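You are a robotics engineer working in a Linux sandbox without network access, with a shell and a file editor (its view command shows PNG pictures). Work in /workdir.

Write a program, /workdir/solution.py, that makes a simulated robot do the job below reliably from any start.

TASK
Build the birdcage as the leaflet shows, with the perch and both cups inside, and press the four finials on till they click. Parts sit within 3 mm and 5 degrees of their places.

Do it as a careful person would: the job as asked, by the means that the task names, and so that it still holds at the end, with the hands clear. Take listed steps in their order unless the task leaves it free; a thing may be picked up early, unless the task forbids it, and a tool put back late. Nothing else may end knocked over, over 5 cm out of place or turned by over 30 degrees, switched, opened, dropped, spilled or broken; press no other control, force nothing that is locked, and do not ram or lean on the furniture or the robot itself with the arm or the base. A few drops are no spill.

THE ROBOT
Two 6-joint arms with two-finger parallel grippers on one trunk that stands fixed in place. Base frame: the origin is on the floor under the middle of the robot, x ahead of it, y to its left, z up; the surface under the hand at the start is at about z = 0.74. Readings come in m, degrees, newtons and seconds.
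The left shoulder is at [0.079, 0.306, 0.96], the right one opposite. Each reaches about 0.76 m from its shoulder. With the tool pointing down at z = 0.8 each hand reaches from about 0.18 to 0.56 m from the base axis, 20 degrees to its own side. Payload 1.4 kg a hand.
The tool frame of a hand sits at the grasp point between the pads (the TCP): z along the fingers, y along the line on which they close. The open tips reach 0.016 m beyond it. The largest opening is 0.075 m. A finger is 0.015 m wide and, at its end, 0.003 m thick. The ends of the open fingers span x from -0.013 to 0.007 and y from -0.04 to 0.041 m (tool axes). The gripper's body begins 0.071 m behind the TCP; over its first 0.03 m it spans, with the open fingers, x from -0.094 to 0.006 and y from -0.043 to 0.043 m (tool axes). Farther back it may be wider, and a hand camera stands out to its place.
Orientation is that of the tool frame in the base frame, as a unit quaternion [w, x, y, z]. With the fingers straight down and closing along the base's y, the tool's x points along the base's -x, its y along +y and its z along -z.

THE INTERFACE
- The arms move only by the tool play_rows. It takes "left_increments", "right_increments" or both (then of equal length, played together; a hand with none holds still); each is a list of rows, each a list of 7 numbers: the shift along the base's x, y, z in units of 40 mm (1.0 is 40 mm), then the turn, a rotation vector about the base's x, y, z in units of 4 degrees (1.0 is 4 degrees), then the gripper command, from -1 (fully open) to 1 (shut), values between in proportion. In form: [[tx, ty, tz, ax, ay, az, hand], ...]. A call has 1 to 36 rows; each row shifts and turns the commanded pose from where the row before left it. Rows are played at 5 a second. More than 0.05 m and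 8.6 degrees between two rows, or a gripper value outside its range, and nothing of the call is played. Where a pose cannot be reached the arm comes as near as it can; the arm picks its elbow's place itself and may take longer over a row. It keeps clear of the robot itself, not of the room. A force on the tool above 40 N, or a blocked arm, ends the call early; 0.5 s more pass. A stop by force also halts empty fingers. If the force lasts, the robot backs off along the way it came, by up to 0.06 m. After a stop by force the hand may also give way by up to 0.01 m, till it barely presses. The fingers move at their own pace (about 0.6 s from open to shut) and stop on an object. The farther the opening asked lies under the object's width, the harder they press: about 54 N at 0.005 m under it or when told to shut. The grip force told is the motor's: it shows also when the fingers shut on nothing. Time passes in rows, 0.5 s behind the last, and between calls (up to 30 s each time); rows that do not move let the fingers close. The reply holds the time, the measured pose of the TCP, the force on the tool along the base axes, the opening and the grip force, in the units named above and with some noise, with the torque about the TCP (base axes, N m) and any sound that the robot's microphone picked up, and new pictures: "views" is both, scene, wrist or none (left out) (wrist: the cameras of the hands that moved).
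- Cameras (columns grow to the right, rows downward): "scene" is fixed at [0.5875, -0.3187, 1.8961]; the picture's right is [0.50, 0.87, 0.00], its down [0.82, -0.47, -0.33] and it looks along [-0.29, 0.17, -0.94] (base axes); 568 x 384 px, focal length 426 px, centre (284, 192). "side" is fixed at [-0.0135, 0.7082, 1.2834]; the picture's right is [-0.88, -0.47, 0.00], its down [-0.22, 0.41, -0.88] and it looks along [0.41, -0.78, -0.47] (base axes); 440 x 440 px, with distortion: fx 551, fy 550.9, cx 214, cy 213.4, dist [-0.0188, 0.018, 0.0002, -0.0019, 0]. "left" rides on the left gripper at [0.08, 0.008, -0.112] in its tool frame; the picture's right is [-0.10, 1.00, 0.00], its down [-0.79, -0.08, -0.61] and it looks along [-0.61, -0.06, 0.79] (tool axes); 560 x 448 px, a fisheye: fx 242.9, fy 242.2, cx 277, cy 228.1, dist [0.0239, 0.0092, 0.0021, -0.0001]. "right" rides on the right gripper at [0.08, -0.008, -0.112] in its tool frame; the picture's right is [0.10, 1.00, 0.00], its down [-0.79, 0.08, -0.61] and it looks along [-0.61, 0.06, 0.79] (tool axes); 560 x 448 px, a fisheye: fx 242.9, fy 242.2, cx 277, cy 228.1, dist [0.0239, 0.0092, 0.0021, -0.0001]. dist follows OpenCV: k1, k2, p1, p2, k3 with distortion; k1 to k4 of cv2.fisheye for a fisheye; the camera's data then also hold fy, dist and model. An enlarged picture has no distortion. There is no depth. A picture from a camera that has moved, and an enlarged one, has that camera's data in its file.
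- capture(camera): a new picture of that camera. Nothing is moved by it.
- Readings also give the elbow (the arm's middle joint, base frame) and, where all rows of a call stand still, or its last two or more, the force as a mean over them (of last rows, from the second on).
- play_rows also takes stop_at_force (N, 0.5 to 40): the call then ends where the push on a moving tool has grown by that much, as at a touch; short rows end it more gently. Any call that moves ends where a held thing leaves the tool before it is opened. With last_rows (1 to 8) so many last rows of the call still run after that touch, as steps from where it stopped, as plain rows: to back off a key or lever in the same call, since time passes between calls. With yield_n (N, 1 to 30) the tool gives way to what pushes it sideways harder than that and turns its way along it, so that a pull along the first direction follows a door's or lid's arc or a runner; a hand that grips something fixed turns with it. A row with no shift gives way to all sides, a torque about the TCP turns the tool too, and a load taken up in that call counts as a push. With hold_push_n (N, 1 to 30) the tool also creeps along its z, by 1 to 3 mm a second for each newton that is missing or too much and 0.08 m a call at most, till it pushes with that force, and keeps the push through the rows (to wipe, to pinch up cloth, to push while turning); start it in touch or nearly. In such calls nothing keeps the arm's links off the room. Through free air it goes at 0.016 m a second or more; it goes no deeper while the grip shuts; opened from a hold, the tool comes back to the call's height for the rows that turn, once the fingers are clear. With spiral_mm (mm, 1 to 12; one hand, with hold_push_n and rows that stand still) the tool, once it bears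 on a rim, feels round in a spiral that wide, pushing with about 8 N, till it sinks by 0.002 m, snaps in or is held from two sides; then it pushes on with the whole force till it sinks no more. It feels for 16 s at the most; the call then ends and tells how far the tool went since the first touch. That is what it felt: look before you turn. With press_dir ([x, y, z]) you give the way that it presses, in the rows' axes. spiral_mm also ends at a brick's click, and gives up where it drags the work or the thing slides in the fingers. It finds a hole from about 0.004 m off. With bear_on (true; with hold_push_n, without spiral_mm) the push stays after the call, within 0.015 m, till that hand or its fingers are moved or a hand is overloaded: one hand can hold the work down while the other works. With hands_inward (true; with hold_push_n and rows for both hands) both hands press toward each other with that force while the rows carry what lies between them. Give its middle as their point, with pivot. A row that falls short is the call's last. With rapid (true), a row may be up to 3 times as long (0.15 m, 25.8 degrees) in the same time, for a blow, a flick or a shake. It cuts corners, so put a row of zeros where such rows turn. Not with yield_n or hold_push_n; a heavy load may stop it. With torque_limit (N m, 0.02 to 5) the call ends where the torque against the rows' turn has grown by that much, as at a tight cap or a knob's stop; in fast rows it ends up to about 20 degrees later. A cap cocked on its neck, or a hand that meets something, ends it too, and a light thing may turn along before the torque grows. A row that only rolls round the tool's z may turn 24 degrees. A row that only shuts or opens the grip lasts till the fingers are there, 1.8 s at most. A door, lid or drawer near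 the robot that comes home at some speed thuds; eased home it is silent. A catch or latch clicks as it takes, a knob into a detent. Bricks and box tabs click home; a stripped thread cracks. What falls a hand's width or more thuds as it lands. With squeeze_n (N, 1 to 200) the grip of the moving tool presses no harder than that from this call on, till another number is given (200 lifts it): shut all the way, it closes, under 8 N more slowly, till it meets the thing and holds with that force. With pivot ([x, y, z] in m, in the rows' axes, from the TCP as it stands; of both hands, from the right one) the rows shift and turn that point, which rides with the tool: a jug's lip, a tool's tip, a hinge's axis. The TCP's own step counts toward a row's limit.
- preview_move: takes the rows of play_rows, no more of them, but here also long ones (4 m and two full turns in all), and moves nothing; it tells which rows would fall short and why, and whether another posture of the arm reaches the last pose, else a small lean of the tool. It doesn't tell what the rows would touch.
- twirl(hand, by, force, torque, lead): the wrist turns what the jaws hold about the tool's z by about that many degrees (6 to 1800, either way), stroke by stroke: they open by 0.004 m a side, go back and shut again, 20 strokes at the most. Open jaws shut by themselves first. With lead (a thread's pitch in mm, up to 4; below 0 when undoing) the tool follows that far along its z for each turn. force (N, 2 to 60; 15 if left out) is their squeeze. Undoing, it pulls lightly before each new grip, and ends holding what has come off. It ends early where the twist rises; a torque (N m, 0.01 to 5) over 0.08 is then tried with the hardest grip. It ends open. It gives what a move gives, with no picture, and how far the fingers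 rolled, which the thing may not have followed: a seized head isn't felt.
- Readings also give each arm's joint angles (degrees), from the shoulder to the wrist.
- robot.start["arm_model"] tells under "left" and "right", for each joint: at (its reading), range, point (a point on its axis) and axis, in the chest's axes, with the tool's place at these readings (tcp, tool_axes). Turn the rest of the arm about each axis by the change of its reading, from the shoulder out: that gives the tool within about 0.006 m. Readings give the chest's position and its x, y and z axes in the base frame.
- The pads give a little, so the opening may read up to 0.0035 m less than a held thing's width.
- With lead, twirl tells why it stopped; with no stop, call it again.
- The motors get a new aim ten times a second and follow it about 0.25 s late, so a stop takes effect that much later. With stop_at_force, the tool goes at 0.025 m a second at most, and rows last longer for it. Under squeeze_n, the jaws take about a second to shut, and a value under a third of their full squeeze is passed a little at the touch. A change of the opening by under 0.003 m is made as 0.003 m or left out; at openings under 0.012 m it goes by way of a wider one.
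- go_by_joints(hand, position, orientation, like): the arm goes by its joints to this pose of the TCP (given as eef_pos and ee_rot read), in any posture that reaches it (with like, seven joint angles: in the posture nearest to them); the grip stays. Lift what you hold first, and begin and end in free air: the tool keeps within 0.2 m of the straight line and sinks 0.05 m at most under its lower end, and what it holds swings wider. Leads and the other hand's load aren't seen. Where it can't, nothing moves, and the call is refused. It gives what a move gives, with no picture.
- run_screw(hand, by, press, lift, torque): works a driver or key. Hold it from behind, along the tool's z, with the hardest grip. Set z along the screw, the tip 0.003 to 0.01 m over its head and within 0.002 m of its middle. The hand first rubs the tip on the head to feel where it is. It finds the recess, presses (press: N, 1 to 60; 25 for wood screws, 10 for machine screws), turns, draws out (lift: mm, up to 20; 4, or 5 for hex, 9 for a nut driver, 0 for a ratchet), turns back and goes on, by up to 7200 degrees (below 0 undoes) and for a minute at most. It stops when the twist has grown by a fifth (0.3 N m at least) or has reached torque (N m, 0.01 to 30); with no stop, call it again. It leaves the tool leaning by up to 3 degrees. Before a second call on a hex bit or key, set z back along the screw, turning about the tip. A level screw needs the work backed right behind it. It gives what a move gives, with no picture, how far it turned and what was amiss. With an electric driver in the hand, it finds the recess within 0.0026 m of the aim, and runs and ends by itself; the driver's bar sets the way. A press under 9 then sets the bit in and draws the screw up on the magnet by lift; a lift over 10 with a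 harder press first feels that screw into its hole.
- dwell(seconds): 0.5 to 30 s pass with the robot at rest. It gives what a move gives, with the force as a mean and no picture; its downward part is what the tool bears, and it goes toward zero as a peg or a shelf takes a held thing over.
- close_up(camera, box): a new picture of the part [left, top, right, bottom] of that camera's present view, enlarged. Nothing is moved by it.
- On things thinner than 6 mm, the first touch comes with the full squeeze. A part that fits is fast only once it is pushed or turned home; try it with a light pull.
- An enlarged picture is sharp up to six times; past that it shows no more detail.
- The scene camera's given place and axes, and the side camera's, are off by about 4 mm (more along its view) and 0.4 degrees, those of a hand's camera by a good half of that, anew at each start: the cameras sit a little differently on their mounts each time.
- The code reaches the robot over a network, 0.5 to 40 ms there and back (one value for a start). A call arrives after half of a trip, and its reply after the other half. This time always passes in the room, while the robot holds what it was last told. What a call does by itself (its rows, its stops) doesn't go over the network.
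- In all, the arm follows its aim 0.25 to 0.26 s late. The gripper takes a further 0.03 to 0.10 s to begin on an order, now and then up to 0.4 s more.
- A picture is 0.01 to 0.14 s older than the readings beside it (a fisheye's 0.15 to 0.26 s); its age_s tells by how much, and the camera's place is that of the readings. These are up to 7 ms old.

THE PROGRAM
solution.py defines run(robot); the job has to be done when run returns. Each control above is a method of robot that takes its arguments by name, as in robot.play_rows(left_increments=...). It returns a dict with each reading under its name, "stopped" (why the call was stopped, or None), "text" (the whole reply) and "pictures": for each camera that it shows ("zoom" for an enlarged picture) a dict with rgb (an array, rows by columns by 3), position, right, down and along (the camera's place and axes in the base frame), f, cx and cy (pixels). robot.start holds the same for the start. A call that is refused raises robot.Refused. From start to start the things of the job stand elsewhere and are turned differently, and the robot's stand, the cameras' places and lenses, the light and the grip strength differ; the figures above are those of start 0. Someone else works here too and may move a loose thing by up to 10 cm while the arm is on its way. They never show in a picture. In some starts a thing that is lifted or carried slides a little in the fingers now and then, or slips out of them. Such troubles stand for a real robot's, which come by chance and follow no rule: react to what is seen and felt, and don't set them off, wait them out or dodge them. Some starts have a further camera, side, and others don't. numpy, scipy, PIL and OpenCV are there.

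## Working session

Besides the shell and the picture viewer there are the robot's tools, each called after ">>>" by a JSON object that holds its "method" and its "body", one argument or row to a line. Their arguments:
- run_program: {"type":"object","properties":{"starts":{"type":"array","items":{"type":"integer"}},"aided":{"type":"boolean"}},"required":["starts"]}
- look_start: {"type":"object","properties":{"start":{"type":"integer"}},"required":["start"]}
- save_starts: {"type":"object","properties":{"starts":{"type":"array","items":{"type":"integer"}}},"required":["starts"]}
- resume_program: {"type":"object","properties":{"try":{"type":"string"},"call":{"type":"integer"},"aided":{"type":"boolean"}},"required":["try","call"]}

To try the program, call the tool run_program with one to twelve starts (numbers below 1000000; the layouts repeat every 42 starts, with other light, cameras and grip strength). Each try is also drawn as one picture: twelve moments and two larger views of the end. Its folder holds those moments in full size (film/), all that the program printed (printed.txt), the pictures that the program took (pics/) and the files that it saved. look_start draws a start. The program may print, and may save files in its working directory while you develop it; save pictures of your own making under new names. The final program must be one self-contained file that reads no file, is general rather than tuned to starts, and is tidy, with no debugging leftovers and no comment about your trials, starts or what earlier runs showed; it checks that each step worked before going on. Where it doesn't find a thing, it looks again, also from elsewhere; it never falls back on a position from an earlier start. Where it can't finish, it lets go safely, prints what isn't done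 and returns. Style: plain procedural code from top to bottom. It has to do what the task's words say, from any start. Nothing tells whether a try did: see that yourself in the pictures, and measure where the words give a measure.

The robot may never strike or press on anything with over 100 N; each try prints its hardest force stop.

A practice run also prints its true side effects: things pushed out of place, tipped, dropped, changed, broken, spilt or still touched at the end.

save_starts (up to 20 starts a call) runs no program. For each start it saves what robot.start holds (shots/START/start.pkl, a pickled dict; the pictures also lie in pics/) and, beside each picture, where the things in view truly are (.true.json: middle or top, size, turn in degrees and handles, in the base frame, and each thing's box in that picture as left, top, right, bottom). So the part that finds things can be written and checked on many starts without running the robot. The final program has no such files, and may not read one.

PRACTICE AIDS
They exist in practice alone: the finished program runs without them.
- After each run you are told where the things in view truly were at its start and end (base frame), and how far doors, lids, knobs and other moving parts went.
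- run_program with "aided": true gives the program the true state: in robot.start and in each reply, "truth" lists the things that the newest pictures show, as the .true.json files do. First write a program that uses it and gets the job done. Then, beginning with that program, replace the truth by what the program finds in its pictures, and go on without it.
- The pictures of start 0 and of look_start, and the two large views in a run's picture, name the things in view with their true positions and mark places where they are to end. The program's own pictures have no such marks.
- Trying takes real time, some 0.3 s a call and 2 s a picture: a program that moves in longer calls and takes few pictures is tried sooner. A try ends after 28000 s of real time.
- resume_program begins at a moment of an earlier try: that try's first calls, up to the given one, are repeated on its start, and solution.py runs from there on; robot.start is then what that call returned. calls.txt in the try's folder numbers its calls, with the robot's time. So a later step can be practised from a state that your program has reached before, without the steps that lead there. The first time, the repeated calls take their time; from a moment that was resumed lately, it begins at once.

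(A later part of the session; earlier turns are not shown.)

```bash
cd /workdir; cat src/30_arms.py src/40_vision.py
```

```text
# ---------------------------------------------------------------- the arms

SIDE = {'left': 1, 'right': -1}
LOWEST = np.array([-140, -88, 27, -88, -88, -118]) * DEG
HIGHEST = np.array([140, 118, 175, 88, 88, 118]) * DEG
LINKS = [(2, 1, (0.06, 0, 0.96)), (1, 1, (0.02, 0, 0)), (1, 1, (0, 0, 0.264)), (1, 1, (-0.06, 0, 0.245)),
         (0, -1, (0, 0, 0.074)), (2, 1, (0, 0, 0))]      # axis, its sense, place on the link before
WRIST_TO_TOOL = shift(0.044, 0, 0.1663)
WIDEST = 0.075


def frames(hand, q):
    """The frames of the six joints and of the tool, for one posture or many."""
    q = np.asarray(q)
    T, result = shift(0, 0.3 * SIDE[hand], 0), []
    for k, (axis, sense, offset) in enumerate(LINKS):
        step = np.tile(shift(offset), q.shape[:-1] + (1, 1))
        i, j = (axis + 1) % 3, (axis + 2) % 3
        step[..., i, i] = step[..., j, j] = np.cos(q[..., k])
        step[..., j, i] = sense * np.sin(q[..., k])
        step[..., i, j] = -step[..., j, i]
        T = T @ step
        result.append(T)
    return result + [T @ WRIST_TO_TOOL]


def joints(hand, T):
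    """The posture for a tool pose; out of reach, its elbow angle is negative."""
    x, z = T[..., :3, 0], T[..., :3, 2]
    wrist = (T @ inv(WRIST_TO_TOOL))[..., :3, 3] - [0.06, 0.3 * SIDE[hand], 0.96]
    azimuth = np.arctan2(wrist[..., 1], wrist[..., 0])
    c, s = np.cos(azimuth), np.sin(azimuth)
    pitch = np.arctan2(z[..., 0] * c + z[..., 1] * s, z[..., 2]) % (2 * np.pi)
    yaw = np.arcsin(np.clip(z[..., 1] * c - z[..., 0] * s, -1, 1))
    ahead = np.stack([np.cos(pitch) * c, np.cos(pitch) * s, -np.sin(pitch)], -1)
    roll = np.arctan2((ahead * np.cross(x, z)).sum(-1), (ahead * x).sum(-1))
    out = np.hypot(wrist[..., 0], wrist[..., 1]) - 0.02 - 0.074 * np.sin(pitch)
    up = wrist[..., 2] - 0.074 * np.cos(pitch)
    upper, fore = 0.264, np.hypot(0.06, 0.245)
    cosine = (out ** 2 + up ** 2 - upper ** 2 - fore ** 2) / (2 * upper * fore)
    bent = np.arccos(np.clip(cosine, -1, 1))
    shoulder = np.arctan2(out, up) - np.arctan2(fore * np.sin(bent), upper + fore * np.cos(bent))
    elbow = np.where(cosine > 1, -cosine, bent + np.arctan2(0.06, 0.245))
    return np.stack([azimuth, shoulder, elbow, pitch - shoulder - elbow, yaw, roll], -1)


def leeway(q):
    """How far a posture is from the joints' limits."""
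    return np.minimum(q - LOWEST, HIGHEST - q).min(-1)


def pointing(yaw, tilt=0.0):
    """The tool pointing down, with its camera looking toward yaw and its fingers tilted that way."""
    return turn(yaw * Z) @ turn(-tilt * Y) @ np.diag([-1.0, 1, -1, 1])


def hand_balls(hand, opening):
    """Balls (x, y, z, radius) that fill the fingers but for their very tips, the body and the camera."""
    rows = [(6, 2, -10, 4, 3), (0, 2.7, -15, 4, 3), (-9, 3.5, -20, 3, 3), (-19, 5, -25, 1, 3),
            (-32, 8, -36, -2, 3), (-46, 11, -62, -5, 4), (-62, 13, -80, -7, 4)]
    balls = [(x, side * (opening / MM / 2 + r), z, r) for z, r, back, front, count in rows
             for x in np.linspace(back, front, count) for side in (1, -1)]
    balls += [(x, y, -85, 17) for x in (-78, -44, -10) for y in (-28, 0, 28)]
    balls += [(-44, 0, -110, 38), (-44, 0, -140, 42), (-44, 0, -170, 50)]
    balls += [(78, 8 * SIDE[hand], -118, 23), (50, 0, -128, 14), (20, 0, -128, 14)]
    return np.array(balls) * MM


def arm_balls(hand, q):
    """Balls along the upper arm, the forearm and the wrist, for many postures."""
    f = [T[..., :3, 3] for T in frames(hand, q)]
    middles = [f[a] + s * (f[a + 1] - f[a]) for a in (1, 2) for s in (0.25, 0.5, 0.75, 1)] + [(f[3] + f[4]) / 2]
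    return np.concatenate([np.stack(middles, -2), np.full(np.shape(q)[:-1] + (len(middles), 1), 0.05)], -1)


def part_balls(part):
    """Balls on a grid that fill a part's blocks."""
    balls = []
    for low, high in part['blocks']:
        r = min((high - low).min() / 2, 0.01)
        lines = [np.linspace(a + r, b - r, int(np.ceil((b - a - 2 * r) / 0.022 - 1e-6)) + 1) for a, b in zip(low, high)]
        balls += [(*middle, r) for middle in itertools.product(*lines)]
    return np.array(balls)


def carried(T, balls):
    """Balls moved by one pose or by many."""
    middles = balls[..., :3] @ np.swapaxes(T[..., :3, :3], -1, -2) + T[..., None, :3, 3]
    return np.concatenate([middles, np.broadcast_to(balls[..., 3:], middles.shape[:-1] + (1,))], -1)


def gap(balls, bodies):
    """The least distance from each set of balls to the bodies, up to 0.05 m."""
    flat = balls.reshape(-1, 4)
    result = np.full(len(flat), 0.05)
    for part, T in bodies:
        local = (flat[:, :3] - T[:3, 3]) @ T[:3, :3]
        for low, high in part['blocks']:
            out = np.maximum(low - local, local - high)
            far = out.max(1)
            near = np.nonzero(far - flat[:, 3] < result)[0]
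            distance = norm(np.maximum(out[near], 0)) + np.minimum(far[near], 0) - flat[near, 3]
            result[near] = np.minimum(result[near], distance)
    return result.reshape(balls.shape[:-1]).min(-1)


def bulk(*blocks):
    part = shape()
    for low, high in blocks:
        box(part, low, high)
    return finish(part, *blocks)


TABLE_TOP = (bulk(((-500, -2000, 0), (2000, 2000, TABLE / MM))), np.eye(4))
TRUNK = (bulk(((-150, -440, 800), (170, 440, 880)), ((-60, -45, 880), (50, 45, 1400))), np.eye(4))
ARM_BULK = {1: bulk(((-45, -50, -40), (45, 50, 300))), 2: bulk(((-100, -50, -40), (40, 50, 285))),
            6: bulk(((-94, -50, -215), (6, 50, -50)), ((0, -25, -140), (95, 25, -100)),
                    ((-40, -25, -50), (6, 25, 14)))}      # by the index of the frame that carries it


# ---------------------------------------------------------------- pictures

def camera(picture):
    """A picture with its camera's pose as a matrix."""
    T = np.eye(4)
    u, _, v = np.linalg.svd(np.array([picture['right'], picture['down'], picture['along']]).T)
    T[:3, :3], T[:3, 3] = u @ v, picture['position']
    return dict(picture, T=T, fy=picture.get('fy', picture['f']), model=picture.get('model'), maps={})


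def bend(cam, theta):
    return theta * (1 + sum(k * theta ** (2 * i + 2) for i, k in enumerate(cam['dist'])))


def project(cam, points):
    p = (np.asarray(points) - cam['T'][:3, 3]) @ cam['T'][:3, :3]
    if cam['model'] == 'fisheye':
        r = np.hypot(p[..., 0], p[..., 1]) + 1e-12
        xy = p[..., :2] * (bend(cam, np.arctan2(r, p[..., 2])) / r)[..., None]
    else:
        xy = p[..., :2] / np.maximum(p[..., 2:], 1e-4)
        if cam['model'] == 'radial':
            k1, k2, p1, p2, k3 = cam['dist']
            x, y = np.clip(xy[..., 0], -2, 2), np.clip(xy[..., 1], -2, 2)
            r2 = x * x + y * y
            scale = 1 + r2 * (k1 + r2 * (k2 + r2 * k3))
            xy = np.stack([x * scale + 2 * p1 * x * y + p2 * (r2 + 2 * x * x),
                           y * scale + p1 * (r2 + 2 * y * y) + 2 * p2 * x * y], -1)
    return xy * [cam['f'], cam['fy']] + [cam['cx'] - 0.5, cam['cy'] - 0.5]


def ray(cam, pixels):
    xy = (np.asarray(pixels, float) - [cam['cx'] - 0.5, cam['cy'] - 0.5]) / [cam['f'], cam['fy']]
    r = norm(xy)[..., None] + 1e-12
    theta = np.arctan(r)
    if cam['model'] == 'fisheye':
        theta = r
        for _ in range(6):
            theta = theta * r / bend(cam, theta)
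    return np.concatenate([xy / r * np.sin(theta), np.cos(theta)], -1) @ cam['T'][:3, :3].T


def on_level(cam, pixels, z):
    d = ray(cam, pixels)
    return cam['T'][:3, 3] + d * (z - cam['T'][2, 3]) / np.minimum(d[..., 2:], -1e-6)


def in_frame(cam, pixels, border=3):
    rows, columns = cam['rgb'].shape[:2]
    inside = (pixels > border).all(-1) & (pixels < [columns - 1 - border, rows - 1 - border]).all(-1)
    if cam['model'] == 'fisheye':
        inside &= norm(pixels - [cam['cx'], cam['cy']]) < 272 - border
    return inside


def colour_map(cam, colour):
    """How well each pixel fits a material's colour, from 0 to 1."""
    if colour not in cam['maps']:
        if 'hsv' not in cam['maps']:
            smooth = cv2.GaussianBlur(cam['rgb'].astype(np.float32), (0, 0), 0.8)
            cam['maps']['hsv'] = cv2.cvtColor(smooth / 255, cv2.COLOR_RGB2HSV)
        hue, saturation, value = cv2.split(cam['maps']['hsv'])
        middle, width, soft, least, most, darkest, brightest = HUES[colour]
        fit = np.clip((width - np.abs(wrap(hue - middle, 360))) / soft + 1, 0, 1)
        fit *= np.clip(np.minimum(saturation - least, most - saturation) / 0.1 + 1, 0, 1)
        fit *= np.clip(np.minimum(value / darkest, brightest / (value + 1e-3)) * 2 - 1, 0, 1)
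        cam['maps'][colour] = fit.astype(np.float32)
    return cam['maps'][colour]


def toned(cam):
    """The picture on a scale that gives edges in the shade their due."""
    if 'toned' not in cam['maps']:
        cam['maps']['toned'] = cv2.GaussianBlur(np.sqrt(cam['rgb'].astype(np.float32) + 6), (0, 0), 0.7)
    return cam['maps']['toned']


def sample(image, pixels):
    flat = pixels.reshape(len(pixels), -1, 2).astype(np.float32)
    values = cv2.remap(image, flat[..., 0], flat[..., 1], cv2.INTER_LINEAR, borderMode=cv2.BORDER_REPLICATE)
    return values.reshape(pixels.shape[:-1] + image.shape[2:])


# ---------------------------------------------------------------- fitting shapes to pictures

def hidden(eye, points, bodies, grow=-0.25 * MM):
    """Which points the bodies, as (shape, pose), hide from the eye."""
    result = np.zeros(len(points), bool)
    for part, T in bodies:
        back = inv(T)
        start = apply(back, eye)
        way = apply(back, points) - start
        length2 = (way * way).sum(1)
        for s in part['solids']:
            to = s['middle'] - start
            along = np.clip(way @ to / length2, 0, 1)
            near = np.nonzero((norm(along[:, None] * way - to) < s['radius'] + abs(grow)) & ~result)[0]
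            if len(near):
                height = s['planes'][:, :3] @ start + s['planes'][:, 3] - grow - part.get('blur', 0)
                rate = way[near] @ s['planes'][:, :3].T
                t = -height / np.where(np.abs(rate) < 1e-12, 1e-12, rate)
                enter = np.where(rate < 0, t, 0).max(1)
                leave = np.where(rate >= 0, t, 1).min(1)
                result[near] = (enter < leave) & (enter < 1) & (enter > 0)
    return result


def outline_points(eye, part, T):
    """Points of a body's edges that face the eye: place, tangent, way into the material, colour, is-outline."""
    e = apply(inv(T), eye)
    p, tangent, n1, n2, colour = np.split(part['edges'], [3, 6, 9, 12], 1)
    view = unit(e - p)
    f1, f2 = (view * n1).sum(1), (view * n2).sum(1)
    front, other = np.where((f1 > f2)[:, None], n1, n2), np.where((f1 > f2)[:, None], n2, n1)
    inward = -unit(other - front * (other * front).sum(1, keepdims=True))
    rows = [np.c_[p, tangent, inward, colour, np.minimum(f1, f2) < 0][np.maximum(f1, f2) > 0.08]]
    middle, axis, r, nr, nz, colour = np.split(part['turned'], [3, 6, 7, 8, 9], 1)
    height = ((e - middle) * axis).sum(1, keepdims=True)
    across = e - middle - height * axis
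    cosine = (r - nz * height / np.maximum(nr, 1e-6)) / (norm(across)[:, None] + 1e-9)
    sine = np.sqrt(np.maximum(1 - cosine ** 2, 0))
    for sign in (1, -1):
        out = unit(across) * cosine + np.cross(axis, unit(across)) * sine * sign
        p, normal = middle + r * out, nr * out + nz * axis
        rows.append(np.c_[p, unit(np.cross(normal, e - p)), -normal, colour, np.ones(len(p))][sine[:, 0] > 0.1])
    rows = np.vstack(rows)
    rows[:, :3] = apply(T, rows[:, :3])
    rows[:, 3:6], rows[:, 6:9] = rows[:, 3:6] @ T[:3, :3].T, rows[:, 6:9] @ T[:3, :3].T
    return rows


def expected_edges(cam, bodies, others, twists):
    """Where a picture should show the bodies' edges, and how the twists would move them."""
    eye = cam['T'][:3, 3]
    rows = np.vstack([outline_points(eye, part, T) for part, T in bodies])
    rows = rows[in_frame(cam, project(cam, rows[:, :3]))]
    rows = rows[~hidden(eye, rows[:, :3], bodies + others)]
    p = rows[:, :3]
    pixels = project(cam, p)
    slope = np.stack([project(cam, p + 1e-5 * a) - pixels for a in (X, Y, Z)], -1) / 1e-5
    along = np.einsum('nij,nj->ni', slope, rows[:, 3:6])
    across = unit(along)[:, ::-1] * [1, -1]
    across *= np.sign(np.einsum('nij,nj,ni->n', slope, rows[:, 6:9], across) + 1e-12)[:, None]
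    motion = twists[None, :, :3] + np.cross(twists[None, :, 3:], p[:, None])
    keep = norm(along) > 0.2 * np.linalg.norm(slope, axis=(1, 2))
    return {'pixels': pixels[keep], 'across': across[keep], 'colour': rows[keep, 9].astype(int),
            'outer': rows[keep, 10] > 0, 'moves': np.einsum('nij,nmj->nim', slope, motion)[keep], 'points': p[keep]}


def edge_maps(cam, colour, level):
    """For 16 directions, how strong an edge with this colour on its inner side lies near each spot."""
    key = (colour, level)
    if key not in cam['maps']:
        if level == 0:
            gx, gy = (cv2.Sobel(toned(cam), cv2.CV_32F, *d, scale=0.125) for d in ((1, 0), (0, 1)))
            xx, xy, yy = (gx * gx).sum(-1), (gx * gy).sum(-1), (gy * gy).sum(-1)
            total, fit, maps = xx + yy + 1e-9, colour_map(cam, COLOURS[colour]), []
            broad = np.sqrt(sum((cv2.GaussianBlur(g, (0, 0), 2.5) ** 2).sum(-1) for g in (gx, gy)))
            sharp = np.maximum(np.sqrt(total) - broad, 0) * 1.5
            strength = sharp ** 2 / (sharp ** 2 + FAINT ** 2)
            for c, s in zip(np.cos(np.arange(16) * np.pi / 8), np.sin(np.arange(16) * np.pi / 8)):
                share = (c * c * xx + 2 * c * s * xy + s * s * yy) / total
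                inner = np.roll(fit, (-round(2 * s), -round(2 * c)), (0, 1))
                outer = np.roll(fit, (round(2 * s), round(2 * c)), (0, 1))
                share *= share
                maps.append(strength * share * share * (0.1 + inner * (0.9 - 0.3 * outer)))
        else:
            finer = edge_maps(cam, colour, level - 1)
            maps = [cv2.dilate(m, np.ones((2, 2)), anchor=(0, 0))[::2, ::2] for m in finer['sharp']]
        soft = [cv2.GaussianBlur(cv2.dilate(m, np.ones((3, 3))), (0, 0), 0.8) + 0.3 * m for m in maps]
        cam['maps'][key] = {'sharp': maps, 'soft': np.array(soft)}
    return cam['maps'][key]


def match(cam, e, pick, guesses, level):
    """For each guess of the twists' amounts, how many of the picked edges then lie on the picture's."""
    score = np.zeros(len(guesses))
    for colour in np.unique(e['colour'][pick]):
        k = pick[e['colour'][pick] == colour]
        maps = edge_maps(cam, colour, level)['soft']
        bins = np.round(np.arctan2(e['across'][k, 1], e['across'][k, 0]) / (np.pi / 8)).astype(int) % 16
        u, v = (np.clip((e['pixels'][k, i] + 0.5 + guesses @ e['moves'][k, i].T) / 2 ** level,
                        0, maps.shape[2 - i] - 1).astype(int) for i in (0, 1))
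        score += maps[bins, v, u].sum(1)
    return score


def search(views, count=600):
    """The amounts of the twists that lay the expected edges best on the pictures' edges."""
    picks = [RNG.permutation(len(e['pixels']))[:260] for _, e in views]
    moves = np.vstack([np.einsum('ni,nim->nm', e['across'][k], e['moves'][k]) for (_, e), k in zip(views, picks)])
    metric = moves.T @ moves / len(moves)
    size = len(metric)
    top = int(np.clip(np.log2(np.sqrt(np.trace(metric)) / 1.5 + 1e-9), 0, 4))
    guesses = np.vstack([np.zeros(size), RNG.normal(size=(3 * count, size)) * 1.2])
    for level in [top] + list(range(top, -1, -1)) + [0]:
        score = -0.004 * (guesses ** 2).sum(1)
        score += sum(match(cam, e, pick, guesses, level) for (cam, e), pick in zip(views, picks)) / len(moves)
        best = guesses[np.argsort(-score)[:count // 15]]
        spread = np.linalg.cholesky(inv(metric * size / (1.3 * 2 ** level) ** 2 + 3 * np.eye(size)))
        steps = RNG.normal(size=(count, size)) @ spread.T * RNG.uniform(0.3, 1.2, (count, 1))
        guesses = np.vstack([best, best[(RNG.random(count) ** 2 * len(best)).astype(int)] + steps])
    return best[0]


def measure(cam, e, reach):
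    """How far across each expected edge the picture's edge lies (pixels), and how clear it is."""
    steps = np.arange(-reach - 4, reach + 4.1, 0.5)
    along = e['across'][:, ::-1] * [1, -1]
    line = e['pixels'][:, None] + steps[:, None] * e['across'][:, None]
    profile = sum(sample(toned(cam), line + k * along[:, None]) for k in (-2, -1, 0, 1, 2)) / 5
    slope = norm(profile[:, 2:] - profile[:, :-2])
    inner = np.zeros(line.shape[:2])
    for colour in np.unique(e['colour']):
        k = e['colour'] == colour
        inner[k] = sample(colour_map(cam, COLOURS[colour]), line[k] + 2 * e['across'][k, None])
    a, b, c = slope[:, 5:-7], slope[:, 6:-6], slope[:, 7:-5]
    sharp = np.maximum(b - np.minimum(slope[:, :-12], slope[:, 12:]), 0) * 1.2
    offset = steps[7:-7] + 0.25 * (a - c) / np.minimum(a - 2 * b + c, -1e-9)
    clear = ((b >= a) & (b > c)) * sharp ** 2 / (sharp ** 2 + FAINT ** 2) * (0.25 + 0.75 * inner[:, 7:-7])
    pick = (clear * b ** 0.3 * np.exp(-(steps[7:-7] / reach) ** 2)).argmax(1)
    rows = np.arange(len(pick))
    return np.clip(offset[rows, pick], -reach - 1, reach + 1), clear[rows, pick]


def fit(cams, bodies, twists, others=(), wide=True):
    """Move the bodies together, along the twists, onto their edges in the pictures.

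    Gives the motion, the share of the edges that were found, their number and what is still unsure."""
    amounts, size = np.zeros(len(twists)), len(twists)
    result = {'move': np.eye(4), 'share': 0.0, 'count': 0, 'unsure': twists, 'twist': np.zeros(6)}
    for reach in [0] * (2 if wide else 0) + [3, 2, 1.5, 1.5]:
        move = twist(amounts @ twists)
        moved = [(part, move @ T) for part, T in bodies]
        views = [(cam, expected_edges(cam, moved, list(others) + cam.get('screens', []), twists)) for cam in cams]
        views = [(cam, e) for cam, e in views if len(e['pixels']) > 3]
        if sum(len(e['pixels']) for _, e in views) < 12:
            return result
        if reach == 0:
            scale = 0.35 if amounts.any() else 1.0
            amounts = amounts + scale * search([(cam, dict(e, moves=e['moves'] * scale)) for cam, e in views])
            continue
        offset, clear = np.hstack([measure(cam, e, reach) for cam, e in views])
        moves = np.vstack([np.einsum('ni,nim->nm', e['across'], e['moves']) for _, e in views])
        step = np.zeros(size)
        for width in (reach, reach / 2, reach / 3, reach / 3):
            weight = clear / (1 + ((offset - moves @ step) / width) ** 2) ** 2 / PIXEL_NOISE ** 2
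            information = (moves.T * weight) @ moves + np.eye(size)
            step = np.linalg.solve(information, moves.T @ (weight * offset) - amounts)
        amounts = amounts + step
    found = clear * (np.abs(offset - moves @ step) < 0.9)
    return {'move': twist(amounts @ twists), 'share': found.mean(), 'count': len(found), 'twist': amounts @ twists,
            'unsure': np.linalg.cholesky(inv(information)).T @ twists}
```

```bash
cd /workdir; cat src/50_motion.py src/55_looking.py src/60_survey.py
```

```text
# ---------------------------------------------------------------- moving the arms

ARMS = {}       # per hand: commanded and read pose, grip, load, and the errors of its readings
THINGS = {}     # name -> pose, of all that stands on the table or in the cage
PLACED = {}     # name -> pose on the cage's floor, of the parts that are built in

# The errors: joint offsets, a twist of the base, a twist of the tool, and one that holds only nearby.
ERROR_SPREAD = np.r_[np.array([1.5, 2.5, 2.5, 3.5, 2.5, 2.5]) * DEG, [7 * MM] * 3, [0.4 * DEG] * 3,
                     [3 * MM] * 3, [0.7 * DEG] * 3, [1.2 * MM] * 3, [0.3 * DEG] * 3]
STIFFNESS = 2200    # of a hand that presses down, N per m
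PARKED = np.array([60, -30, 110, 70, 0, 0]) * DEG


class Trouble(Exception):
    """A step went wrong and has to be looked at anew."""


def reading(reply, hand):
    T = shift(reply[hand + '_eef_pos'])
    T[:3, :3] = Rotation.from_quat(np.roll(reply[hand + '_ee_rot'], -1)).as_matrix()
    return T


def take_readings(reply):
    for hand, arm in ARMS.items():
        arm.update(read=reading(reply, hand), opening=reply[hand + '_opening'],
                   force=np.array(reply[hand + '_force']))


def true_tool(hand, q=None, error=None):
    """Where the tool really is at these joint readings, by default the present ones."""
    e = ARMS[hand]['error'] if error is None else error
    q = joints(hand, ARMS[hand]['read']) if q is None else q
    return twist(e[6:12]) @ frames(hand, q + e[:6])[-1] @ twist(e[12:18] + e[18:])


def posture(hand, T):
    """The joint readings that really bring the tool to these poses."""
    e = ARMS[hand]['error']
    return joints(hand, inv(twist(e[6:12])) @ T @ inv(twist(e[12:18] + e[18:]))) - e[:6]


def play(robot, hand, postures, **options):
    """Command the postures, one a row; gives the reason if the robot stopped early."""
    arm, rows = ARMS[hand], []
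    for T in frames(hand, np.array(postures))[-1]:
        rows.append([*(T[:3, 3] - arm['aim'][:3, 3]) / 0.04, *rotation_of(T @ inv(arm['aim'])) / (4 * DEG), arm['grip']])
        arm['aim'] = T
    for k in range(0, len(rows), 36):
        reply = robot.play_rows(**{hand + '_increments': np.array(rows[k:k + 36]).tolist()}, **options)
        take_readings(reply)
        arm['heard'] += reply['text']
        stopped = reply['stopped'] or ('out of reach' if 'out of reach' in reply['text'] else None)
        if stopped:
            arm['aim'] = arm['read']
        if arm['load'] and arm['opening'] < grip_of(arm['load'][0])['width'] / 2:
            name, arm['load'] = arm['load'][0], None
            raise Trouble(f'the {name} slipped out of the fingers')
        if stopped:
            return stopped
    return None


def aimed(hand):
    return joints(hand, ARMS[hand]['aim'])


def between(a, b, count):
    """Poses from just after a up to b on the straight line."""
    way = rotation_of(b @ inv(a))
    return np.array([shift(s * (b[:3, 3] - a[:3, 3])) @ about(a[:3, 3], s * way) @ a
                     for s in (np.arange(count) + 1) / count])


def paced(hand, path, step):
    """Rows along a chain of postures, gentle at both ends."""
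    dense = np.vstack([np.linspace(a, b, 30, endpoint=False) for a, b in zip(path, path[1:])] + [path[-1]])
    T = frames(hand, dense)[-1]
    turns = Rotation.from_matrix(T[1:, :3, :3] @ np.swapaxes(T[:-1, :3, :3], 1, 2)).magnitude()
    turns = np.maximum(turns, np.abs(np.diff(dense, axis=0)).max(1))
    cost = np.r_[0, np.cumsum(np.maximum(norm(np.diff(T[:, :3, 3], axis=0)) / step, turns / (7 * DEG)))]
    speeds = [min(1, 0.35 * (k + 1), 0.35 * (count - k)) for count in [int(cost[-1]) + 3] for k in range(count)]
    marks = np.cumsum(speeds) / sum(speeds) * cost[-1]
    return np.stack([np.interp(marks, cost, column) for column in dense.T], 1)


def go(robot, hand, path, step=0.035):
    """Move through free air along a chain of postures."""
    stopped = play(robot, hand, paced(hand, [aimed(hand), *path], step))
    if stopped:
        raise Trouble(f'the {hand} arm was stopped: {stopped}')
    arm = ARMS[hand]        # the robot's own aim creeps away from the sum of the rows, so follow it
    arm['aim'] = between(arm['aim'], arm['read'], 4)[0]


def line(robot, hand, T, step=0.015):
    go(robot, hand, posture(hand, between(true_tool(hand, aimed(hand)), T, 6)), step)


def set_grip(robot, hand, opening, **options):
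    ARMS[hand]['grip'] = float(np.clip(1 - 2 * opening / WIDEST, -1, 1))
    return play(robot, hand, [aimed(hand)], **options)


def bodies_of(names):
    return [(shape_of(name), THINGS[name]) for name in names]


def arm_bodies(hand):
    e = ARMS[hand]['error']
    links = frames(hand, joints(hand, ARMS[hand]['read']) + e[:6])
    return [(part, twist(e[6:12]) @ links[k]) for k, part in ARM_BULK.items()]


def load_pose(hand):
    return true_tool(hand) @ ARMS[hand]['load'][1]


def load_bodies(hand):
    return [(shape_of(ARMS[hand]['load'][0]), load_pose(hand))] if ARMS[hand]['load'] else []


def other(hand):
    return 'left' if hand == 'right' else 'right'


def obstacles(*but):
    return [TABLE_TOP, TRUNK] + bodies_of(name for name in THINGS if name not in but)


def surroundings(hand):
    return obstacles() + arm_bodies(other(hand)) + load_bodies(other(hand))


def room_for(hand, q, opening, bodies, load=None):
    """The least gap that the arm and its load, as (name, pose in the tool), leave in each posture."""
    balls = hand_balls(hand, opening)
    if load:
        balls = np.vstack([balls, carried(load[1], part_balls(shape_of(load[0])))])
    e = ARMS[hand]['error']
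    return gap(np.concatenate([carried(true_tool(hand, q), balls),
                               carried(twist(e[6:12]), arm_balls(hand, q + e[:6]))], -2), bodies)


def free_path(hand, goal):
    """Postures that lead to the goal clear of everything: straight, or by a way point or two."""
    arm, start = ARMS[hand], aimed(hand)
    bodies = surroundings(hand)
    ends = np.array([start, goal])
    end_room, end_place = room_for(hand, ends, arm['opening'], bodies, arm['load']), true_tool(hand, ends)[:, :3, 3]

    def clear(a, b):
        q = np.linspace(a, b, int(np.abs(b - a).max() / (2 * DEG)) + 2)
        away = norm(true_tool(hand, q)[:, None, :3, 3] - end_place)
        need = np.minimum((np.minimum(end_room, end_room * 0.7) - MM + 0.15 * away).min(1), 0.02)
        return all((room_for(hand, q[k], arm['opening'], bodies, arm['load']) > need[k]).all()
                   for k in (slice(2, None, 5), slice(None)) if len(q[k]))

    if clear(start, goal):
        return [goal]
    reached = [[start], [goal]]
    for attempt in range(400):
        side = attempt % 2
        wide = min(attempt / 60, 1.5)
        T = shift(RNG.normal(size=3) * 0.05 * wide + Z * (0.03 + 0.012 * (attempt % 17))) @ true_tool(hand, ends[side])
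        way = posture(hand, T) + RNG.normal(size=6) * 0.1 * wide
        if leeway(way) < 0:
            way = ends[side] + (PARKED * [0, 1, 1, 1, 1, 1] - ends[side]) * [0, 1, 1, 1, 1, 0] * RNG.uniform(0.1, 1)
        if clear(ends[side], way):
            reached[side].append(way)
            for across in reached[1 - side][:1] + reached[1 - side][1:][-3:]:
                if clear(way, across):
                    return [across, way, goal] if side else [way, across, goal]
    raise Trouble(f'the {hand} arm finds no free way')


def travel(robot, hand, goal):
    if np.abs(goal - aimed(hand)).max() > 1.5 * DEG:
        go(robot, hand, free_path(hand, goal), 0.03 if ARMS[hand]['load'] else 0.04)


def park(robot, hand):
    travel(robot, hand, PARKED * [SIDE[hand], 1, 1, 1, 1, 1])


# ---------------------------------------------------------------- looking with a hand's camera

def enlarged(robot, name, cam, points, least=40):
    """A close-up of a camera's view that holds these points."""
    pixels = project(cam, points)
    rows, columns = cam['rgb'].shape[:2]
    aspect = np.array([columns / rows if name == 'scene' else 1, 1])
    half = min(max((np.ptp(pixels, axis=0) / aspect).max() / 2 + 6, least), rows / 2.7) * aspect
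    middle = np.clip((pixels.min(0) + pixels.max(0)) / 2, half, [columns, rows] - half)
    reply = robot.close_up(camera=name, box=[int(v) for v in (*(middle - half), *(middle + half))])
    return dict(camera(reply['pictures']['zoom']), T=cam['T'], screens=cam['screens'])


def corners_of(bodies):
    return np.vstack([apply(T, s['corners']) for part, T in bodies for s in part['solids']])


def mount(hand, cams):
    """Give pictures of a hand the camera's true place, and the fingers and other arm as screens."""
    arm, tool = ARMS[hand], true_tool(hand)
    fingers = dict(finger_shape(arm['opening'] / MM / 2), blur=1.5 * MM)
    for cam in cams:
        cam.update(T=tool @ arm['mount'], screens=[(fingers, tool)] + arm_bodies(other(hand)))
    return cams


def snapshot(robot, hand):
    cam = camera(robot.capture(camera=hand)['pictures'][hand])
    ARMS[hand]['read'] = cam['T'] @ inv(ARMS[hand]['told mount'])
    return mount(hand, [cam])[0]


def find_mount(hand, picture):
    """Where a hand's camera really sits, from the open fingers in its picture."""
    arm, cam = ARMS[hand], camera(picture)
    arm['told mount'] = cam['T'] = inv(arm['read']) @ cam['T']
    fits = [fit([cam], [(finger_shape(37.45), np.eye(4))], freedom(cam['T'], [2.5] * 3, [0.25] * 3)) for _ in range(3)]
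    arm['mount'] = inv(max(fits, key=lambda f: f['share'])['move']) @ cam['T']


def error_slopes(hand):
    """The twist of the true tool for a unit of each error."""
    e, back = ARMS[hand]['error'], inv(true_tool(hand))
    moves = [true_tool(hand, error=e + 1e-6 * step) @ back for step in np.eye(len(e))]
    return np.array([np.r_[T[:3, 3], T[2, 1], T[0, 2], T[1, 0]] for T in moves]).T / 1e-6


def forget_nearby(hand):
    """What was learnt about the error nearby fades as the arm moves on."""
    arm, q = ARMS[hand], joints(hand, ARMS[hand]['read'])
    keep = np.r_[np.ones(18), [np.exp(-norm(q - arm['looked from']) - 0.01)] * 6]
    arm['error'] = arm['error'] * keep
    arm['doubt'] = arm['doubt'] * np.outer(keep, keep) + np.diag((1 - keep ** 2) * ERROR_SPREAD ** 2)
    arm['looked from'] = q


def locate(hand, cams, names, slack, wide=True, least=0.4):
    """Fit things to a hand's pictures, and share the correction between the arm's errors and their place.

    Slack is how far (mm) the things may have slid on the table, all together."""
    arm = ARMS[hand]
    forget_nearby(hand)
    mount(hand, cams)
    bodies, slopes = bodies_of(names), error_slopes(hand)
    middle = corners_of(bodies).mean(0)
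    size = norm((corners_of(bodies) - middle)[:, :2]).max()
    own = freedom(shift(middle), (slack, slack, 0), (0, 0, min(slack * MM / size / DEG, 15)))
    spread = slopes @ arm['doubt'] @ slopes.T + own.T @ own
    twists = np.linalg.cholesky(spread).T
    screens = [TRUNK] + bodies_of(name for name in THINGS if name not in names)
    screens += load_bodies(hand) + load_bodies(other(hand))
    found = fit(cams, bodies, twists, screens, wide)
    for _ in range(2):
        if found['share'] < least + 0.15:
            found = max(found, fit(cams, bodies, twists * 1.5, screens), key=lambda f: f['share'])
    if found['share'] < least:
        return False
    seen = np.linalg.solve(spread, found['twist'])
    slid = twist(own.T @ own @ seen)
    tool = slid @ inv(found['move']) @ true_tool(hand)
    gain = arm['doubt'] @ slopes.T @ inv(spread)
    arm['error'] = arm['error'] - arm['doubt'] @ slopes.T @ seen
    arm['doubt'] = arm['doubt'] - gain @ (spread - found['unsure'].T @ found['unsure']) @ gain.T
    for _ in range(2):
        rest = inv(true_tool(hand)) @ tool
        arm['error'][18:] += np.r_[rest[:3, 3], rotation_of(rest)]
    for name in names:
        THINGS[name] = slid @ THINGS[name]
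    mount(hand, cams)
    return True


def viewpoints(hand, point, distances, room, tilts=(-15, 0, 15, 30, 45)):
    """Clear postures from which the hand looks at a point."""
    poses = [shift(point) @ pointing(yaw, tilt) @ shift(0, 0, -d) for yaw in np.arange(24) * 15 * DEG
             for tilt in np.array(tilts) * DEG for d in distances]
    q = posture(hand, np.array(poses))
    q = q[leeway(q) > 10 * DEG]
    return q[room_for(hand, q, WIDEST, surroundings(hand)) > room] if len(q) else q


def calibrate(robot, hand, sights):
    """Learn an arm's errors by looking at things whose places are known, from postures far apart."""
    used = []
    for names, slack in sights:
        options = viewpoints(hand, corners_of(bodies_of(names)).mean(0), (0.15, 0.2, 0.25), 0.045)
        options = options[np.abs(options[:, 5]) < 75 * DEG]
        if len(options):
            apart = np.min([norm((options - q) * [1, 1, 1, 1, 1, 0.5]) for q in used], 0) if used else leeway(options)
            travel(robot, hand, options[apart.argmax()])
            if locate(hand, [snapshot(robot, hand)], names, slack):
                used.append(aimed(hand))
    return len(used)


# ---------------------------------------------------------------- finding things from above

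WORK_AREA = ((0.16, 0.76), (-0.8, 0.62))      # in x and in y


def covered(cam, points):
    """Which points are out of the picture, or show behind or in front of a known thing."""
    eye = cam['T'][:3, 3]
    beyond = on_level(cam, project(cam, points), TABLE - MM)
    return ~in_frame(cam, project(cam, points)) | hidden(eye, beyond, [TRUNK] + bodies_of(THINGS) + cam['screens'])


def scan(cam, bodies, yaws, count):
    """The likeliest few places for bodies that are given in a frame standing on the table."""
    size = norm(corners_of(bodies)[:, :2]).max()
    cell, grain = (0.11, 0.005) if size > 0.05 else (0.05, 0.002)
    colours = np.unique(np.hstack([part['edges'][:, 12] for part, _ in bodies])).astype(int)
    fits = np.max([colour_map(cam, COLOURS[c]) for c in colours], 0)
    coloured = on_level(cam, np.argwhere(fits > 0.3)[:, ::-1], TABLE + 0.01)[:, :2]
    shifts = np.array(list(itertools.product(np.arange(-0.55 * cell, 0.55 * cell, grain), repeat=2)))
    found = []
    for middle in itertools.product(*(np.arange(low, high, cell) + cell / 2 for low, high in WORK_AREA)):
        if (np.abs(coloured - middle).max(1) < cell / 2 + size / 4).sum() < (100 if size > 0.05 else 2):
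            continue
        spots = np.c_[shifts + middle, np.full(len(shifts), TABLE + 0.008)]
        free = shifts[~covered(cam, spots)]
        level = int(np.clip(np.log2(grain * cam['f'] / norm(spots[0] - cam['T'][:3, 3])) + 0.6, 0, 3))
        for yaw in yaws if len(free) else []:
            moved = [(part, place(*middle, TABLE, yaw) @ T) for part, T in bodies]
            e = expected_edges(cam, moved, [], np.eye(6)[:2])
            pick = RNG.permutation(len(e['pixels']))[:200]
            if len(pick) > 20:
                score = match(cam, e, pick, free, level) / (len(pick) + 10)
                found.append((score.max(), *(free[score.argmax()] + middle), yaw))
    best = []
    for _, x, y, yaw in sorted(found, reverse=True):
        if len(best) < count and all(np.hypot(x - T[0, 3], y - T[1, 3]) > min(size, 0.04) for T in best):
            best.append(place(x, y, TABLE, yaw))
    return best


def examine(robot, source, cam, guess, variants):
    """Fit each variant of a thing to a close-up round a guess: the best one's share, index and place."""
    bodies = [[(part, guess @ T) for part, T in variant] for variant in variants]
    zoom = enlarged(robot, source, cam, corners_of(sum(bodies, [])), 26)
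    size = norm(corners_of(variants[0])[:, :2]).max()
    ahead = unit(guess[:3, 3] - cam['T'][:3, 3])
    twists = np.vstack([freedom(guess, (4, 4, 0), (0, 0, min(0.3 / size, 20))), np.r_[ahead * 6 * MM, 0, 0, 0]])
    fits = [fit([zoom], variant, twists, [TRUNK] + bodies_of(THINGS)) for variant in bodies]
    k = int(np.argmax([f['share'] for f in fits]))
    T = fits[k]['move'] @ guess
    return fits[k]['share'], k, place(*on_level(cam, project(cam, T[:3, 3]), TABLE)[:2], TABLE, yaw_of(T))


def rests_of(name):
    """The ways a loose thing may lie on the table: the yaws to scan, and the poses to tell apart up close."""
    half = turn(np.pi * Z)
    return {'floor': (np.arange(0, 180, 8), [np.eye(4), half]), 'roof': (np.arange(0, 180, 8), [np.eye(4)]),
            'rack': ([0], [np.eye(4)]), 'leaflet': (np.arange(-15, 16, 5), [np.eye(4)]),
            'finial': (np.arange(0, 360, 45), [turn(a * DEG * Z) @ LYING for a in range(0, 360, 60)] + [np.eye(4)])
            }.get(kind_of(name), ([0], [np.eye(4)]))


def spot(robot, source, cam, names):
    """Look for things of one kind in a picture, and enter those that are found."""
    names = [name for name in names if name not in THINGS]
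    if not names:
        return
    yaws, rests = rests_of(names[0])
    inner = [(shape_of(name), T) for name, T in IN_RACK.items()] if names == ['rack'] else []
    variants = [[(shape_of(names[0]), T)] + inner for T in rests]
    doubtful = []
    for guess in scan(cam, variants[0], np.array(yaws) * DEG, len(names) + 3):
        if names and not covered(cam, guess[None, :3, 3] + 0.008 * Z)[0]:
            share, k, T = examine(robot, source, cam, guess, variants)
            if share > 0.55:
                THINGS[names.pop(0)] = T @ rests[k]
            elif share > 0.35:
                doubtful.append((share, T @ rests[k]))
    for name, (_, T) in zip(names, sorted(doubtful, key=lambda d: -d[0])):
        THINGS[name] = T


def from_above(robot):
    cam = camera(robot.capture(camera='scene')['pictures']['scene'])
    return dict(cam, screens=arm_bodies('left') + arm_bodies('right'))


def spot_all(robot, source, cam):
    for names in (['floor'], ['roof'], ['leaflet']):
        spot(robot, source, cam, names)
    if 'rack' not in THINGS:
        spot(robot, source, cam, ['rack'])
        THINGS.update({name: THINGS['rack'] @ T for name, T in IN_RACK.items() if 'rack' in THINGS})
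    THINGS.update({name: THINGS['floor'] @ T for name, T in PLACED.items() if 'floor' in THINGS})
    for names in (['water cup'], FINIALS, ['seed cup']):
        spot(robot, source, cam, names)


def missing():
    return [name for name in ['floor', 'rack', 'roof', *CUPS, *FINIALS] if name not in THINGS]


def survey(robot):
    """Find whatever is not known, from above and failing that with the hands' cameras."""
    if missing():
        for hand in ARMS:
            park(robot, hand)
        spot_all(robot, 'scene', from_above(robot))
    for x, y in itertools.product((0.45, 0.28, 0.6), (-0.15, -0.45, 0.15)):
        hand = 'left' if y > 0 else 'right'
        options = viewpoints(hand, (x, y, TABLE), (0.22, 0.3), 0.06) if missing() else []
        if len(options):
            park(robot, other(hand))
            travel(robot, hand, options[leeway(options).argmax()])
            spot_all(robot, hand, snapshot(robot, hand))
    if missing():
        raise Trouble('nowhere to be seen: ' + ', '.join(missing()))


def wake(robot):
    THINGS.clear()
    PLACED.clear()
    for hand in SIDE:
        T = reading(robot.start, hand)
        ARMS[hand] = {'aim': T, 'grip': -1.0, 'load': None, 'heard': '', 'error': np.zeros(len(ERROR_SPREAD)),
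                      'doubt': np.diag(ERROR_SPREAD ** 2), 'looked from': joints(hand, T)}
    take_readings(robot.start)
    for hand in SIDE:
        find_mount(hand, robot.start['pictures'][hand])
```

```bash
cd /workdir; cat src/70_planning.py src/75_handling.py
```

```text
# ---------------------------------------------------------------- choosing grasps and places

HOVER = 0.05        # how far over a thing the open hand stops to look at it
CLEAR = 0.025       # how far over its seat's mouth a part is brought


def grasps_of(name, T):
    """Tool poses in a thing's frame that close about level and come from above while it stands at T."""
    grip = grip_of(name)
    grasps = np.array([shift(grip['point']) @ pointing(yaw, tilt) @ shift(-grip['pad'])
                       for yaw in grip['yaws'] for tilt in np.arange(-180, 180, 7.5) * DEG])
    tools = T @ grasps
    return grasps[(np.abs(tools[:, 2, 1]) < 0.27) & (tools[:, 2, 2] < -0.55)]


def ease(hand, tools, height):
    """How well tool poses, and the way up from them, suit an arm; below -5 they cannot be taken."""
    free = np.minimum(leeway(posture(hand, tools)), leeway(posture(hand, shift(height * Z) @ tools)))
    tilt = np.arctan2(-tools[..., 2, 0], -tools[..., 2, 2])
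    score = np.minimum(free / (25 * DEG), 1) - 0.5 * (tilt / (45 * DEG) - 0.25) ** 2 - 2 * np.abs(tools[..., 2, 1])
    return np.where((free > 4 * DEG) & (np.abs(tilt) < 56 * DEG), score, -9)


def roominess(hand, tools, height, opening, bodies):
    """The same for the room round the hand."""
    room = np.min([room_for(hand, posture(hand, shift(h * Z) @ tools), opening, bodies)
                   for h in np.linspace(0, height, int(height / 0.03) + 2)], 0)
    return np.where(room > 2.5 * MM, np.minimum(room / (8 * MM), 1), -9)


def plan_move(name, goals, drop, costs=0.0, start=None):
    """The best hand, grasp and goal for lifting a thing and lowering it by so much to a goal."""
    start = THINGS[name] if start is None else start
    goals, opening, plans = np.array(goals), grip_of(name)['opening'], []
    others = obstacles(name)
    for hand in ARMS:
        grasps = grasps_of(name, start)
        grasps = grasps[ease(hand, start @ grasps, HOVER) > -5]
        if not len(grasps):
            continue
        itself = [] if name == 'floor' else [(shape_of(name), start)]
        taking = ease(hand, start @ grasps, HOVER) + roominess(hand, start @ grasps, HOVER, opening, others + itself)
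        best = np.argsort(-taking)[:60]
        grasps, taking = grasps[best], taking[best]
        score = taking + ease(hand, goals[:, None] @ grasps, drop) - np.reshape(costs, (-1, 1))
        for first in range(0, 3000, 300):
            goal, grasp = np.unravel_index(np.argsort(-score, axis=None)[first:first + 300], score.shape)
            if not len(goal) or score[goal[0], grasp[0]] < -4:
                break
            total = score[goal, grasp] + roominess(hand, goals[goal] @ grasps[grasp], drop, opening, others)
            k = total.argmax()
            if total[k] > -4:
                plans.append({'score': total[k], 'name': name, 'hand': hand, 'grasp': grasps[grasp[k]],
                              'goal': goals[goal[k]]})
                break
    return best_of(plans)


def best_of(plans):
    return max(filter(None, plans), key=lambda plan: plan['score'], default=None)


def approach_of(name):
    """How high over its seat a part arrives: a panel has to pass the posts' pins too."""
    return grip_of(name)['depth'] + CLEAR + (0.015 if name in PANELS else 0)


def reach(name, floors):
    """For floor poses and each of a part's seats, how well the best grasp suits both taking and fitting."""
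    goals = floors[:, None, None] @ SEATS[kind_of(name)]
    result = np.full(goals.shape[:3], -9.0)
    for hand in ARMS:
        grasps = grasps_of(name, THINGS[name])
        taking = ease(hand, THINGS[name] @ grasps, HOVER)
        for grasp, score in zip(grasps[taking > -5], taking[taking > -5]):
            result = np.maximum(result, np.minimum(score, ease(hand, goals @ grasp, approach_of(name))))
    return result.max(-1)


def worst_reach(names, floors, free):
    """How well like parts can be shared out among these seats, judged by the hardest one."""
    table = [reach(name, floors) for name in names]
    return np.max([np.min([np.ones(len(floors))] + [row[:, k] for row, k in zip(table, order)], 0)
                   for order in itertools.permutations(free, len(names))], 0)


def footprint(T, margin):
    """The floor's place and the room round it, as a body."""
    return bulk(((-106 - margin, -81 - margin, 0), (106 + margin, 81 + margin, 200))), T


def in_the_way(T):
    body = footprint(T, 15)
    return [name for name in CUPS + FINIALS if gap(carried(THINGS[name], part_balls(shape_of(name))), [body]) < 0]


def work_place():
    """Where the floor should lie so that the arms can bring every part to its seat."""
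    floors = np.array([THINGS['floor']] + [place(x, y, TABLE, yaw * DEG) for x in np.arange(0.28, 0.42, 0.02)
                                           for y in np.arange(-0.16, 0.16, 0.02) for yaw in range(0, 360, 15)])
    balls = carried(floors, part_balls(SHAPES['floor']))
    room = gap(balls, bodies_of(name for name in THINGS if name not in ['floor', *CUPS, *FINIALS]))
    floors = floors[(room > 0.025) & (balls[..., 0].min(1) > 0.215)]
    score = worst_reach(POSTS, floors, range(4))
    best = np.argsort(-score)[:150]
    floors, score = floors[best], score[best]
    for names in (['perch'], ['long panel'], ['door panel'], ['short panel 1', 'short panel 2'], ['roof']):
        score = np.minimum(score, worst_reach(names, floors, range(len(names))))
    score = 3 * np.minimum(score, 0.6) - 0.06 * np.array([len(in_the_way(T)) for T in floors])
    score += 0.3 * (floors == THINGS['floor']).all((1, 2))
    for k in np.argsort(-score):
        if (floors[k] == THINGS['floor']).all() or plan_move('floor', floors[k:k + 1], 0.03):
            return floors[k]
    raise Trouble('there is no place to build the cage')


def free_spots(name, floor):
    """Open places on the table, with what it costs to take a small thing there."""
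    spots = np.array(list(itertools.product(np.arange(0.25, 0.56, 0.05), np.arange(-0.55, 0.45, 0.05), [TABLE])))
    balls = np.c_[spots, np.full(len(spots), 0.03)][:, None]
    room = gap(balls, [footprint(floor, 25)] + bodies_of(other for other in THINGS if other != name))
    cost = norm(spots - THINGS[name][:3, 3]) + 8 * np.maximum(0.04 - room, 0)
    goals = np.array([place(*spot, yaw * DEG) for spot in spots[room > 0.015] for yaw in range(0, 360, 30)])
    return goals, np.repeat(cost[room > 0.015], 12)


def lies(name):
    return THINGS[name][2, 2] < 0.7


def plan_aside(name, floor):
    """Stand a cup or a finial on an open spot; a finial that is hard to stand up is first laid handier."""
    spots, cost = free_spots(name, floor)
    leans = np.array([0, 10, 20] if lies(name) else [0]) * DEG
    rests = np.array([shift(0, 0, 9 * MM * np.sin(lean)) @ turn(lean * Y) for lean in leans])
    plan = plan_move(name, np.vstack(spots[:, None] @ rests), 0.03, np.ravel(cost[:, None] + 2 * leans))
    if not lies(name) or plan and plan['score'] > 1.5:
        return plan
    steep = [grasp for grasp in grasps_of(name, LYING) if grasp[2, 2] < -0.6]
    handy = np.max([ease(hand, (spots @ LYING)[:, None] @ steep, HOVER).max(-1) for hand in ARMS], 0)
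    return best_of([plan, plan_move(name, spots @ LYING, 0.03, 0.8 + cost + 2 * (1 - np.maximum(handy, -1)))])


def free_seats(name):
    taken = [T[:3, 3] for T in PLACED.values()] + [np.ones(3)]
    return [k for k, seat in enumerate(SEATS[kind_of(name)]) if norm(taken - seat[0, :3, 3]).min() > MM]


def plan_fit(name):
    """Bring a part to a free seat; a post or a panel must leave its likes seats that they can reach."""
    free, seats = free_seats(name), SEATS[kind_of(name)]
    likes = [like for like in POSTS + PANELS if kind_of(like) == kind_of(name) and like not in [name, *PLACED]]
    after = np.array([worst_reach(likes, THINGS['floor'][None], set(free) - {k})[0] for k in free])
    costs = np.repeat(np.minimum(3 * (0.5 - np.minimum(after, 0.5)), 3), seats.shape[1])
    return plan_move(name, THINGS['floor'] @ np.vstack(seats[free]), approach_of(name), costs)


# ---------------------------------------------------------------- taking and setting down

def settle(robot, hand, T, tolerance):
    """Creep to a true tool pose against the joints' friction."""
    for _ in range(3):
        if norm(true_tool(hand)[:3, 3] - T[:3, 3]) > tolerance:
            play(robot, hand, [aimed(hand) + 0.6 * (posture(hand, T) - joints(hand, ARMS[hand]['read']))])


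def commanded(hand):
    return true_tool(hand, aimed(hand))


def nudge(robot, hand, move, step=0.01, **options):
    """Move the commanded pose by a motion of the world, which keeps its lead over the friction."""
    T = commanded(hand)
    return play(robot, hand, paced(hand, [aimed(hand), *posture(hand, between(T, move @ T, 4))], step), **options)


def press_down(robot, hand, depth, force):
    """Lower the hand by up to this depth, in small steps, till it bears with this force."""
    for step in np.diff(np.linspace(0, depth, int(np.ceil(max(depth, 0) / 0.003)) + 1)):
        if ARMS[hand]['force'][2] > force:
            break
        if play(robot, hand, posture(hand, between(commanded(hand), shift(-step * Z) @ commanded(hand), 2))):
            break


def unload(robot, hand):
    """Take back the push that the soft joints store."""
    if ARMS[hand]['force'][2] > 4:
        nudge(robot, hand, shift((ARMS[hand]['force'][2] - 2) / STIFFNESS * Z), 0.005)


def see(robot, hand, names, slack):
    """Find things with a hand's camera, small ones also in a close-up."""
    cam, points = snapshot(robot, hand), corners_of(bodies_of(names))
    cams = [cam] if np.ptp(points, axis=0).max() > 0.06 else [cam, enlarged(robot, hand, cam, points)]
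    if not locate(hand, cams, names, slack):
        lose(names[0])


def lose(name):
    """Forget a thing that is not where it was, so that it is looked for anew."""
    for gone in cage() if name == 'floor' else [name] if name not in IN_RACK else []:
        del THINGS[gone]
    raise Trouble(f'the {name} is not where it was')


def cage():
    return ['floor', *PLACED]


def see_load(hand, cams, shifts=(1, 0.3, 1), turns=(0.5, 1, 0.5), drops=()):
    """Find how the load sits between the fingers; it may also have slid down by about one of the drops."""
    name, held = ARMS[hand]['load']
    tool = true_tool(hand)
    twists, screens = freedom(tool @ shift(grip_of(name)['pad']), shifts, turns), [TRUNK] + bodies_of(THINGS)
    found = fit(cams, load_bodies(hand), twists, screens)
    for drop in drops:
        lower = [(part, shift(-drop * Z) @ T) for part, T in load_bodies(hand)]
        slid = fit(cams, lower, np.vstack([twists, np.r_[4 * MM * Z, 0, 0, 0]]), screens)
        if slid['share'] > found['share'] + 0.05:
            found = dict(slid, move=slid['move'] @ shift(-drop * Z))
    if found['share'] > 0.3:
        ARMS[hand]['load'] = (name, inv(tool) @ found['move'] @ tool @ held)


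def check_load(hand, cams):
    see_load(hand, cams, (1.5, 0.3, 1.5), (0.7, 1.5, 0.7), (0.008, 0.018))


def take(robot, plan):
    """Come down on a thing, looking on the way, grip it and lift it."""
    name, hand, grasp = plan['name'], plan['hand'], plan['grasp']
    arm, grip = ARMS[hand], grip_of(name)
    park(robot, other(hand))
    arm['grip'] = 1 - 2 * grip['opening'] / WIDEST
    travel(robot, hand, posture(hand, shift(HOVER * Z) @ THINGS[name] @ grasp))
    beside = [n for n in ['rack', *IN_RACK] if name in IN_RACK and n in THINGS and n != name and n not in PLACED]
    see(robot, hand, [name] + beside, 2.5)
    line(robot, hand, shift(0.022 * Z) @ THINGS[name] @ grasp)
    see(robot, hand, [name], 1.0)
    line(robot, hand, THINGS[name] @ grasp, 0.01)
    settle(robot, hand, THINGS[name] @ grasp, MM)
    held = inv(true_tool(hand)) @ THINGS[name]
    set_grip(robot, hand, 0, squeeze_n=grip['squeeze'])
    if not -4.5 * MM < arm['opening'] - grip['width'] < 2.5 * MM:
        set_grip(robot, hand, grip['opening'], squeeze_n=200)
        nudge(robot, hand, shift(HOVER * Z))
        lose(name)
    arm['load'] = (name, shift((held - inv(grasp))[:3, 3] * [1, 0, 1]) @ inv(grasp))
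    arm['taken from'] = THINGS.pop(name)
    if nudge(robot, hand, shift(grip['lift'] * Z)):
        raise Trouble(f'the {name} does not lift')


def let_go(robot, hand, T):
    """Open the hand, leaving its load at T, and draw it up."""
    arm = ARMS[hand]
    unload(robot, hand)
    name, arm['load'] = arm['load'][0], None
    THINGS[name] = T
    set_grip(robot, hand, grip_of(name)['opening'], squeeze_n=200)
    nudge(robot, hand, shift(0.03 * Z), 0.012)


def set_down(robot, hand, goal):
    """Carry the load to a place on the table and let it go there once it stands."""
    arm = ARMS[hand]
    travel(robot, hand, posture(hand, shift(0.03 * Z) @ goal @ inv(arm['load'][1])))
    check_load(hand, [snapshot(robot, hand)])
    line(robot, hand, shift(0.003 * Z) @ goal @ inv(arm['load'][1]), 0.008)
    press_down(robot, hand, 0.009, 3)
    let_go(robot, hand, goal)


def put_aside(robot, name, floor):
    """Move a cup or a finial to an open spot, and look at how it has come to rest."""
    plan = plan_aside(name, floor)
    if not plan:
        raise Trouble(f'the {name} is out of reach')
    hand, goal = plan['hand'], plan['goal']
    take(robot, plan)
    set_down(robot, hand, goal)
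    del THINGS[name]
    rests = rests_of(name)[1]
    guess = place(*apply(goal, grip_of(name)['point'])[:2], TABLE, yaw_of(goal))
    share, k, T = examine(robot, hand, snapshot(robot, hand), guess, [[(shape_of(name), rest)] for rest in rests])
    if share > 0.5:
        THINGS[name] = T @ rests[k]
```

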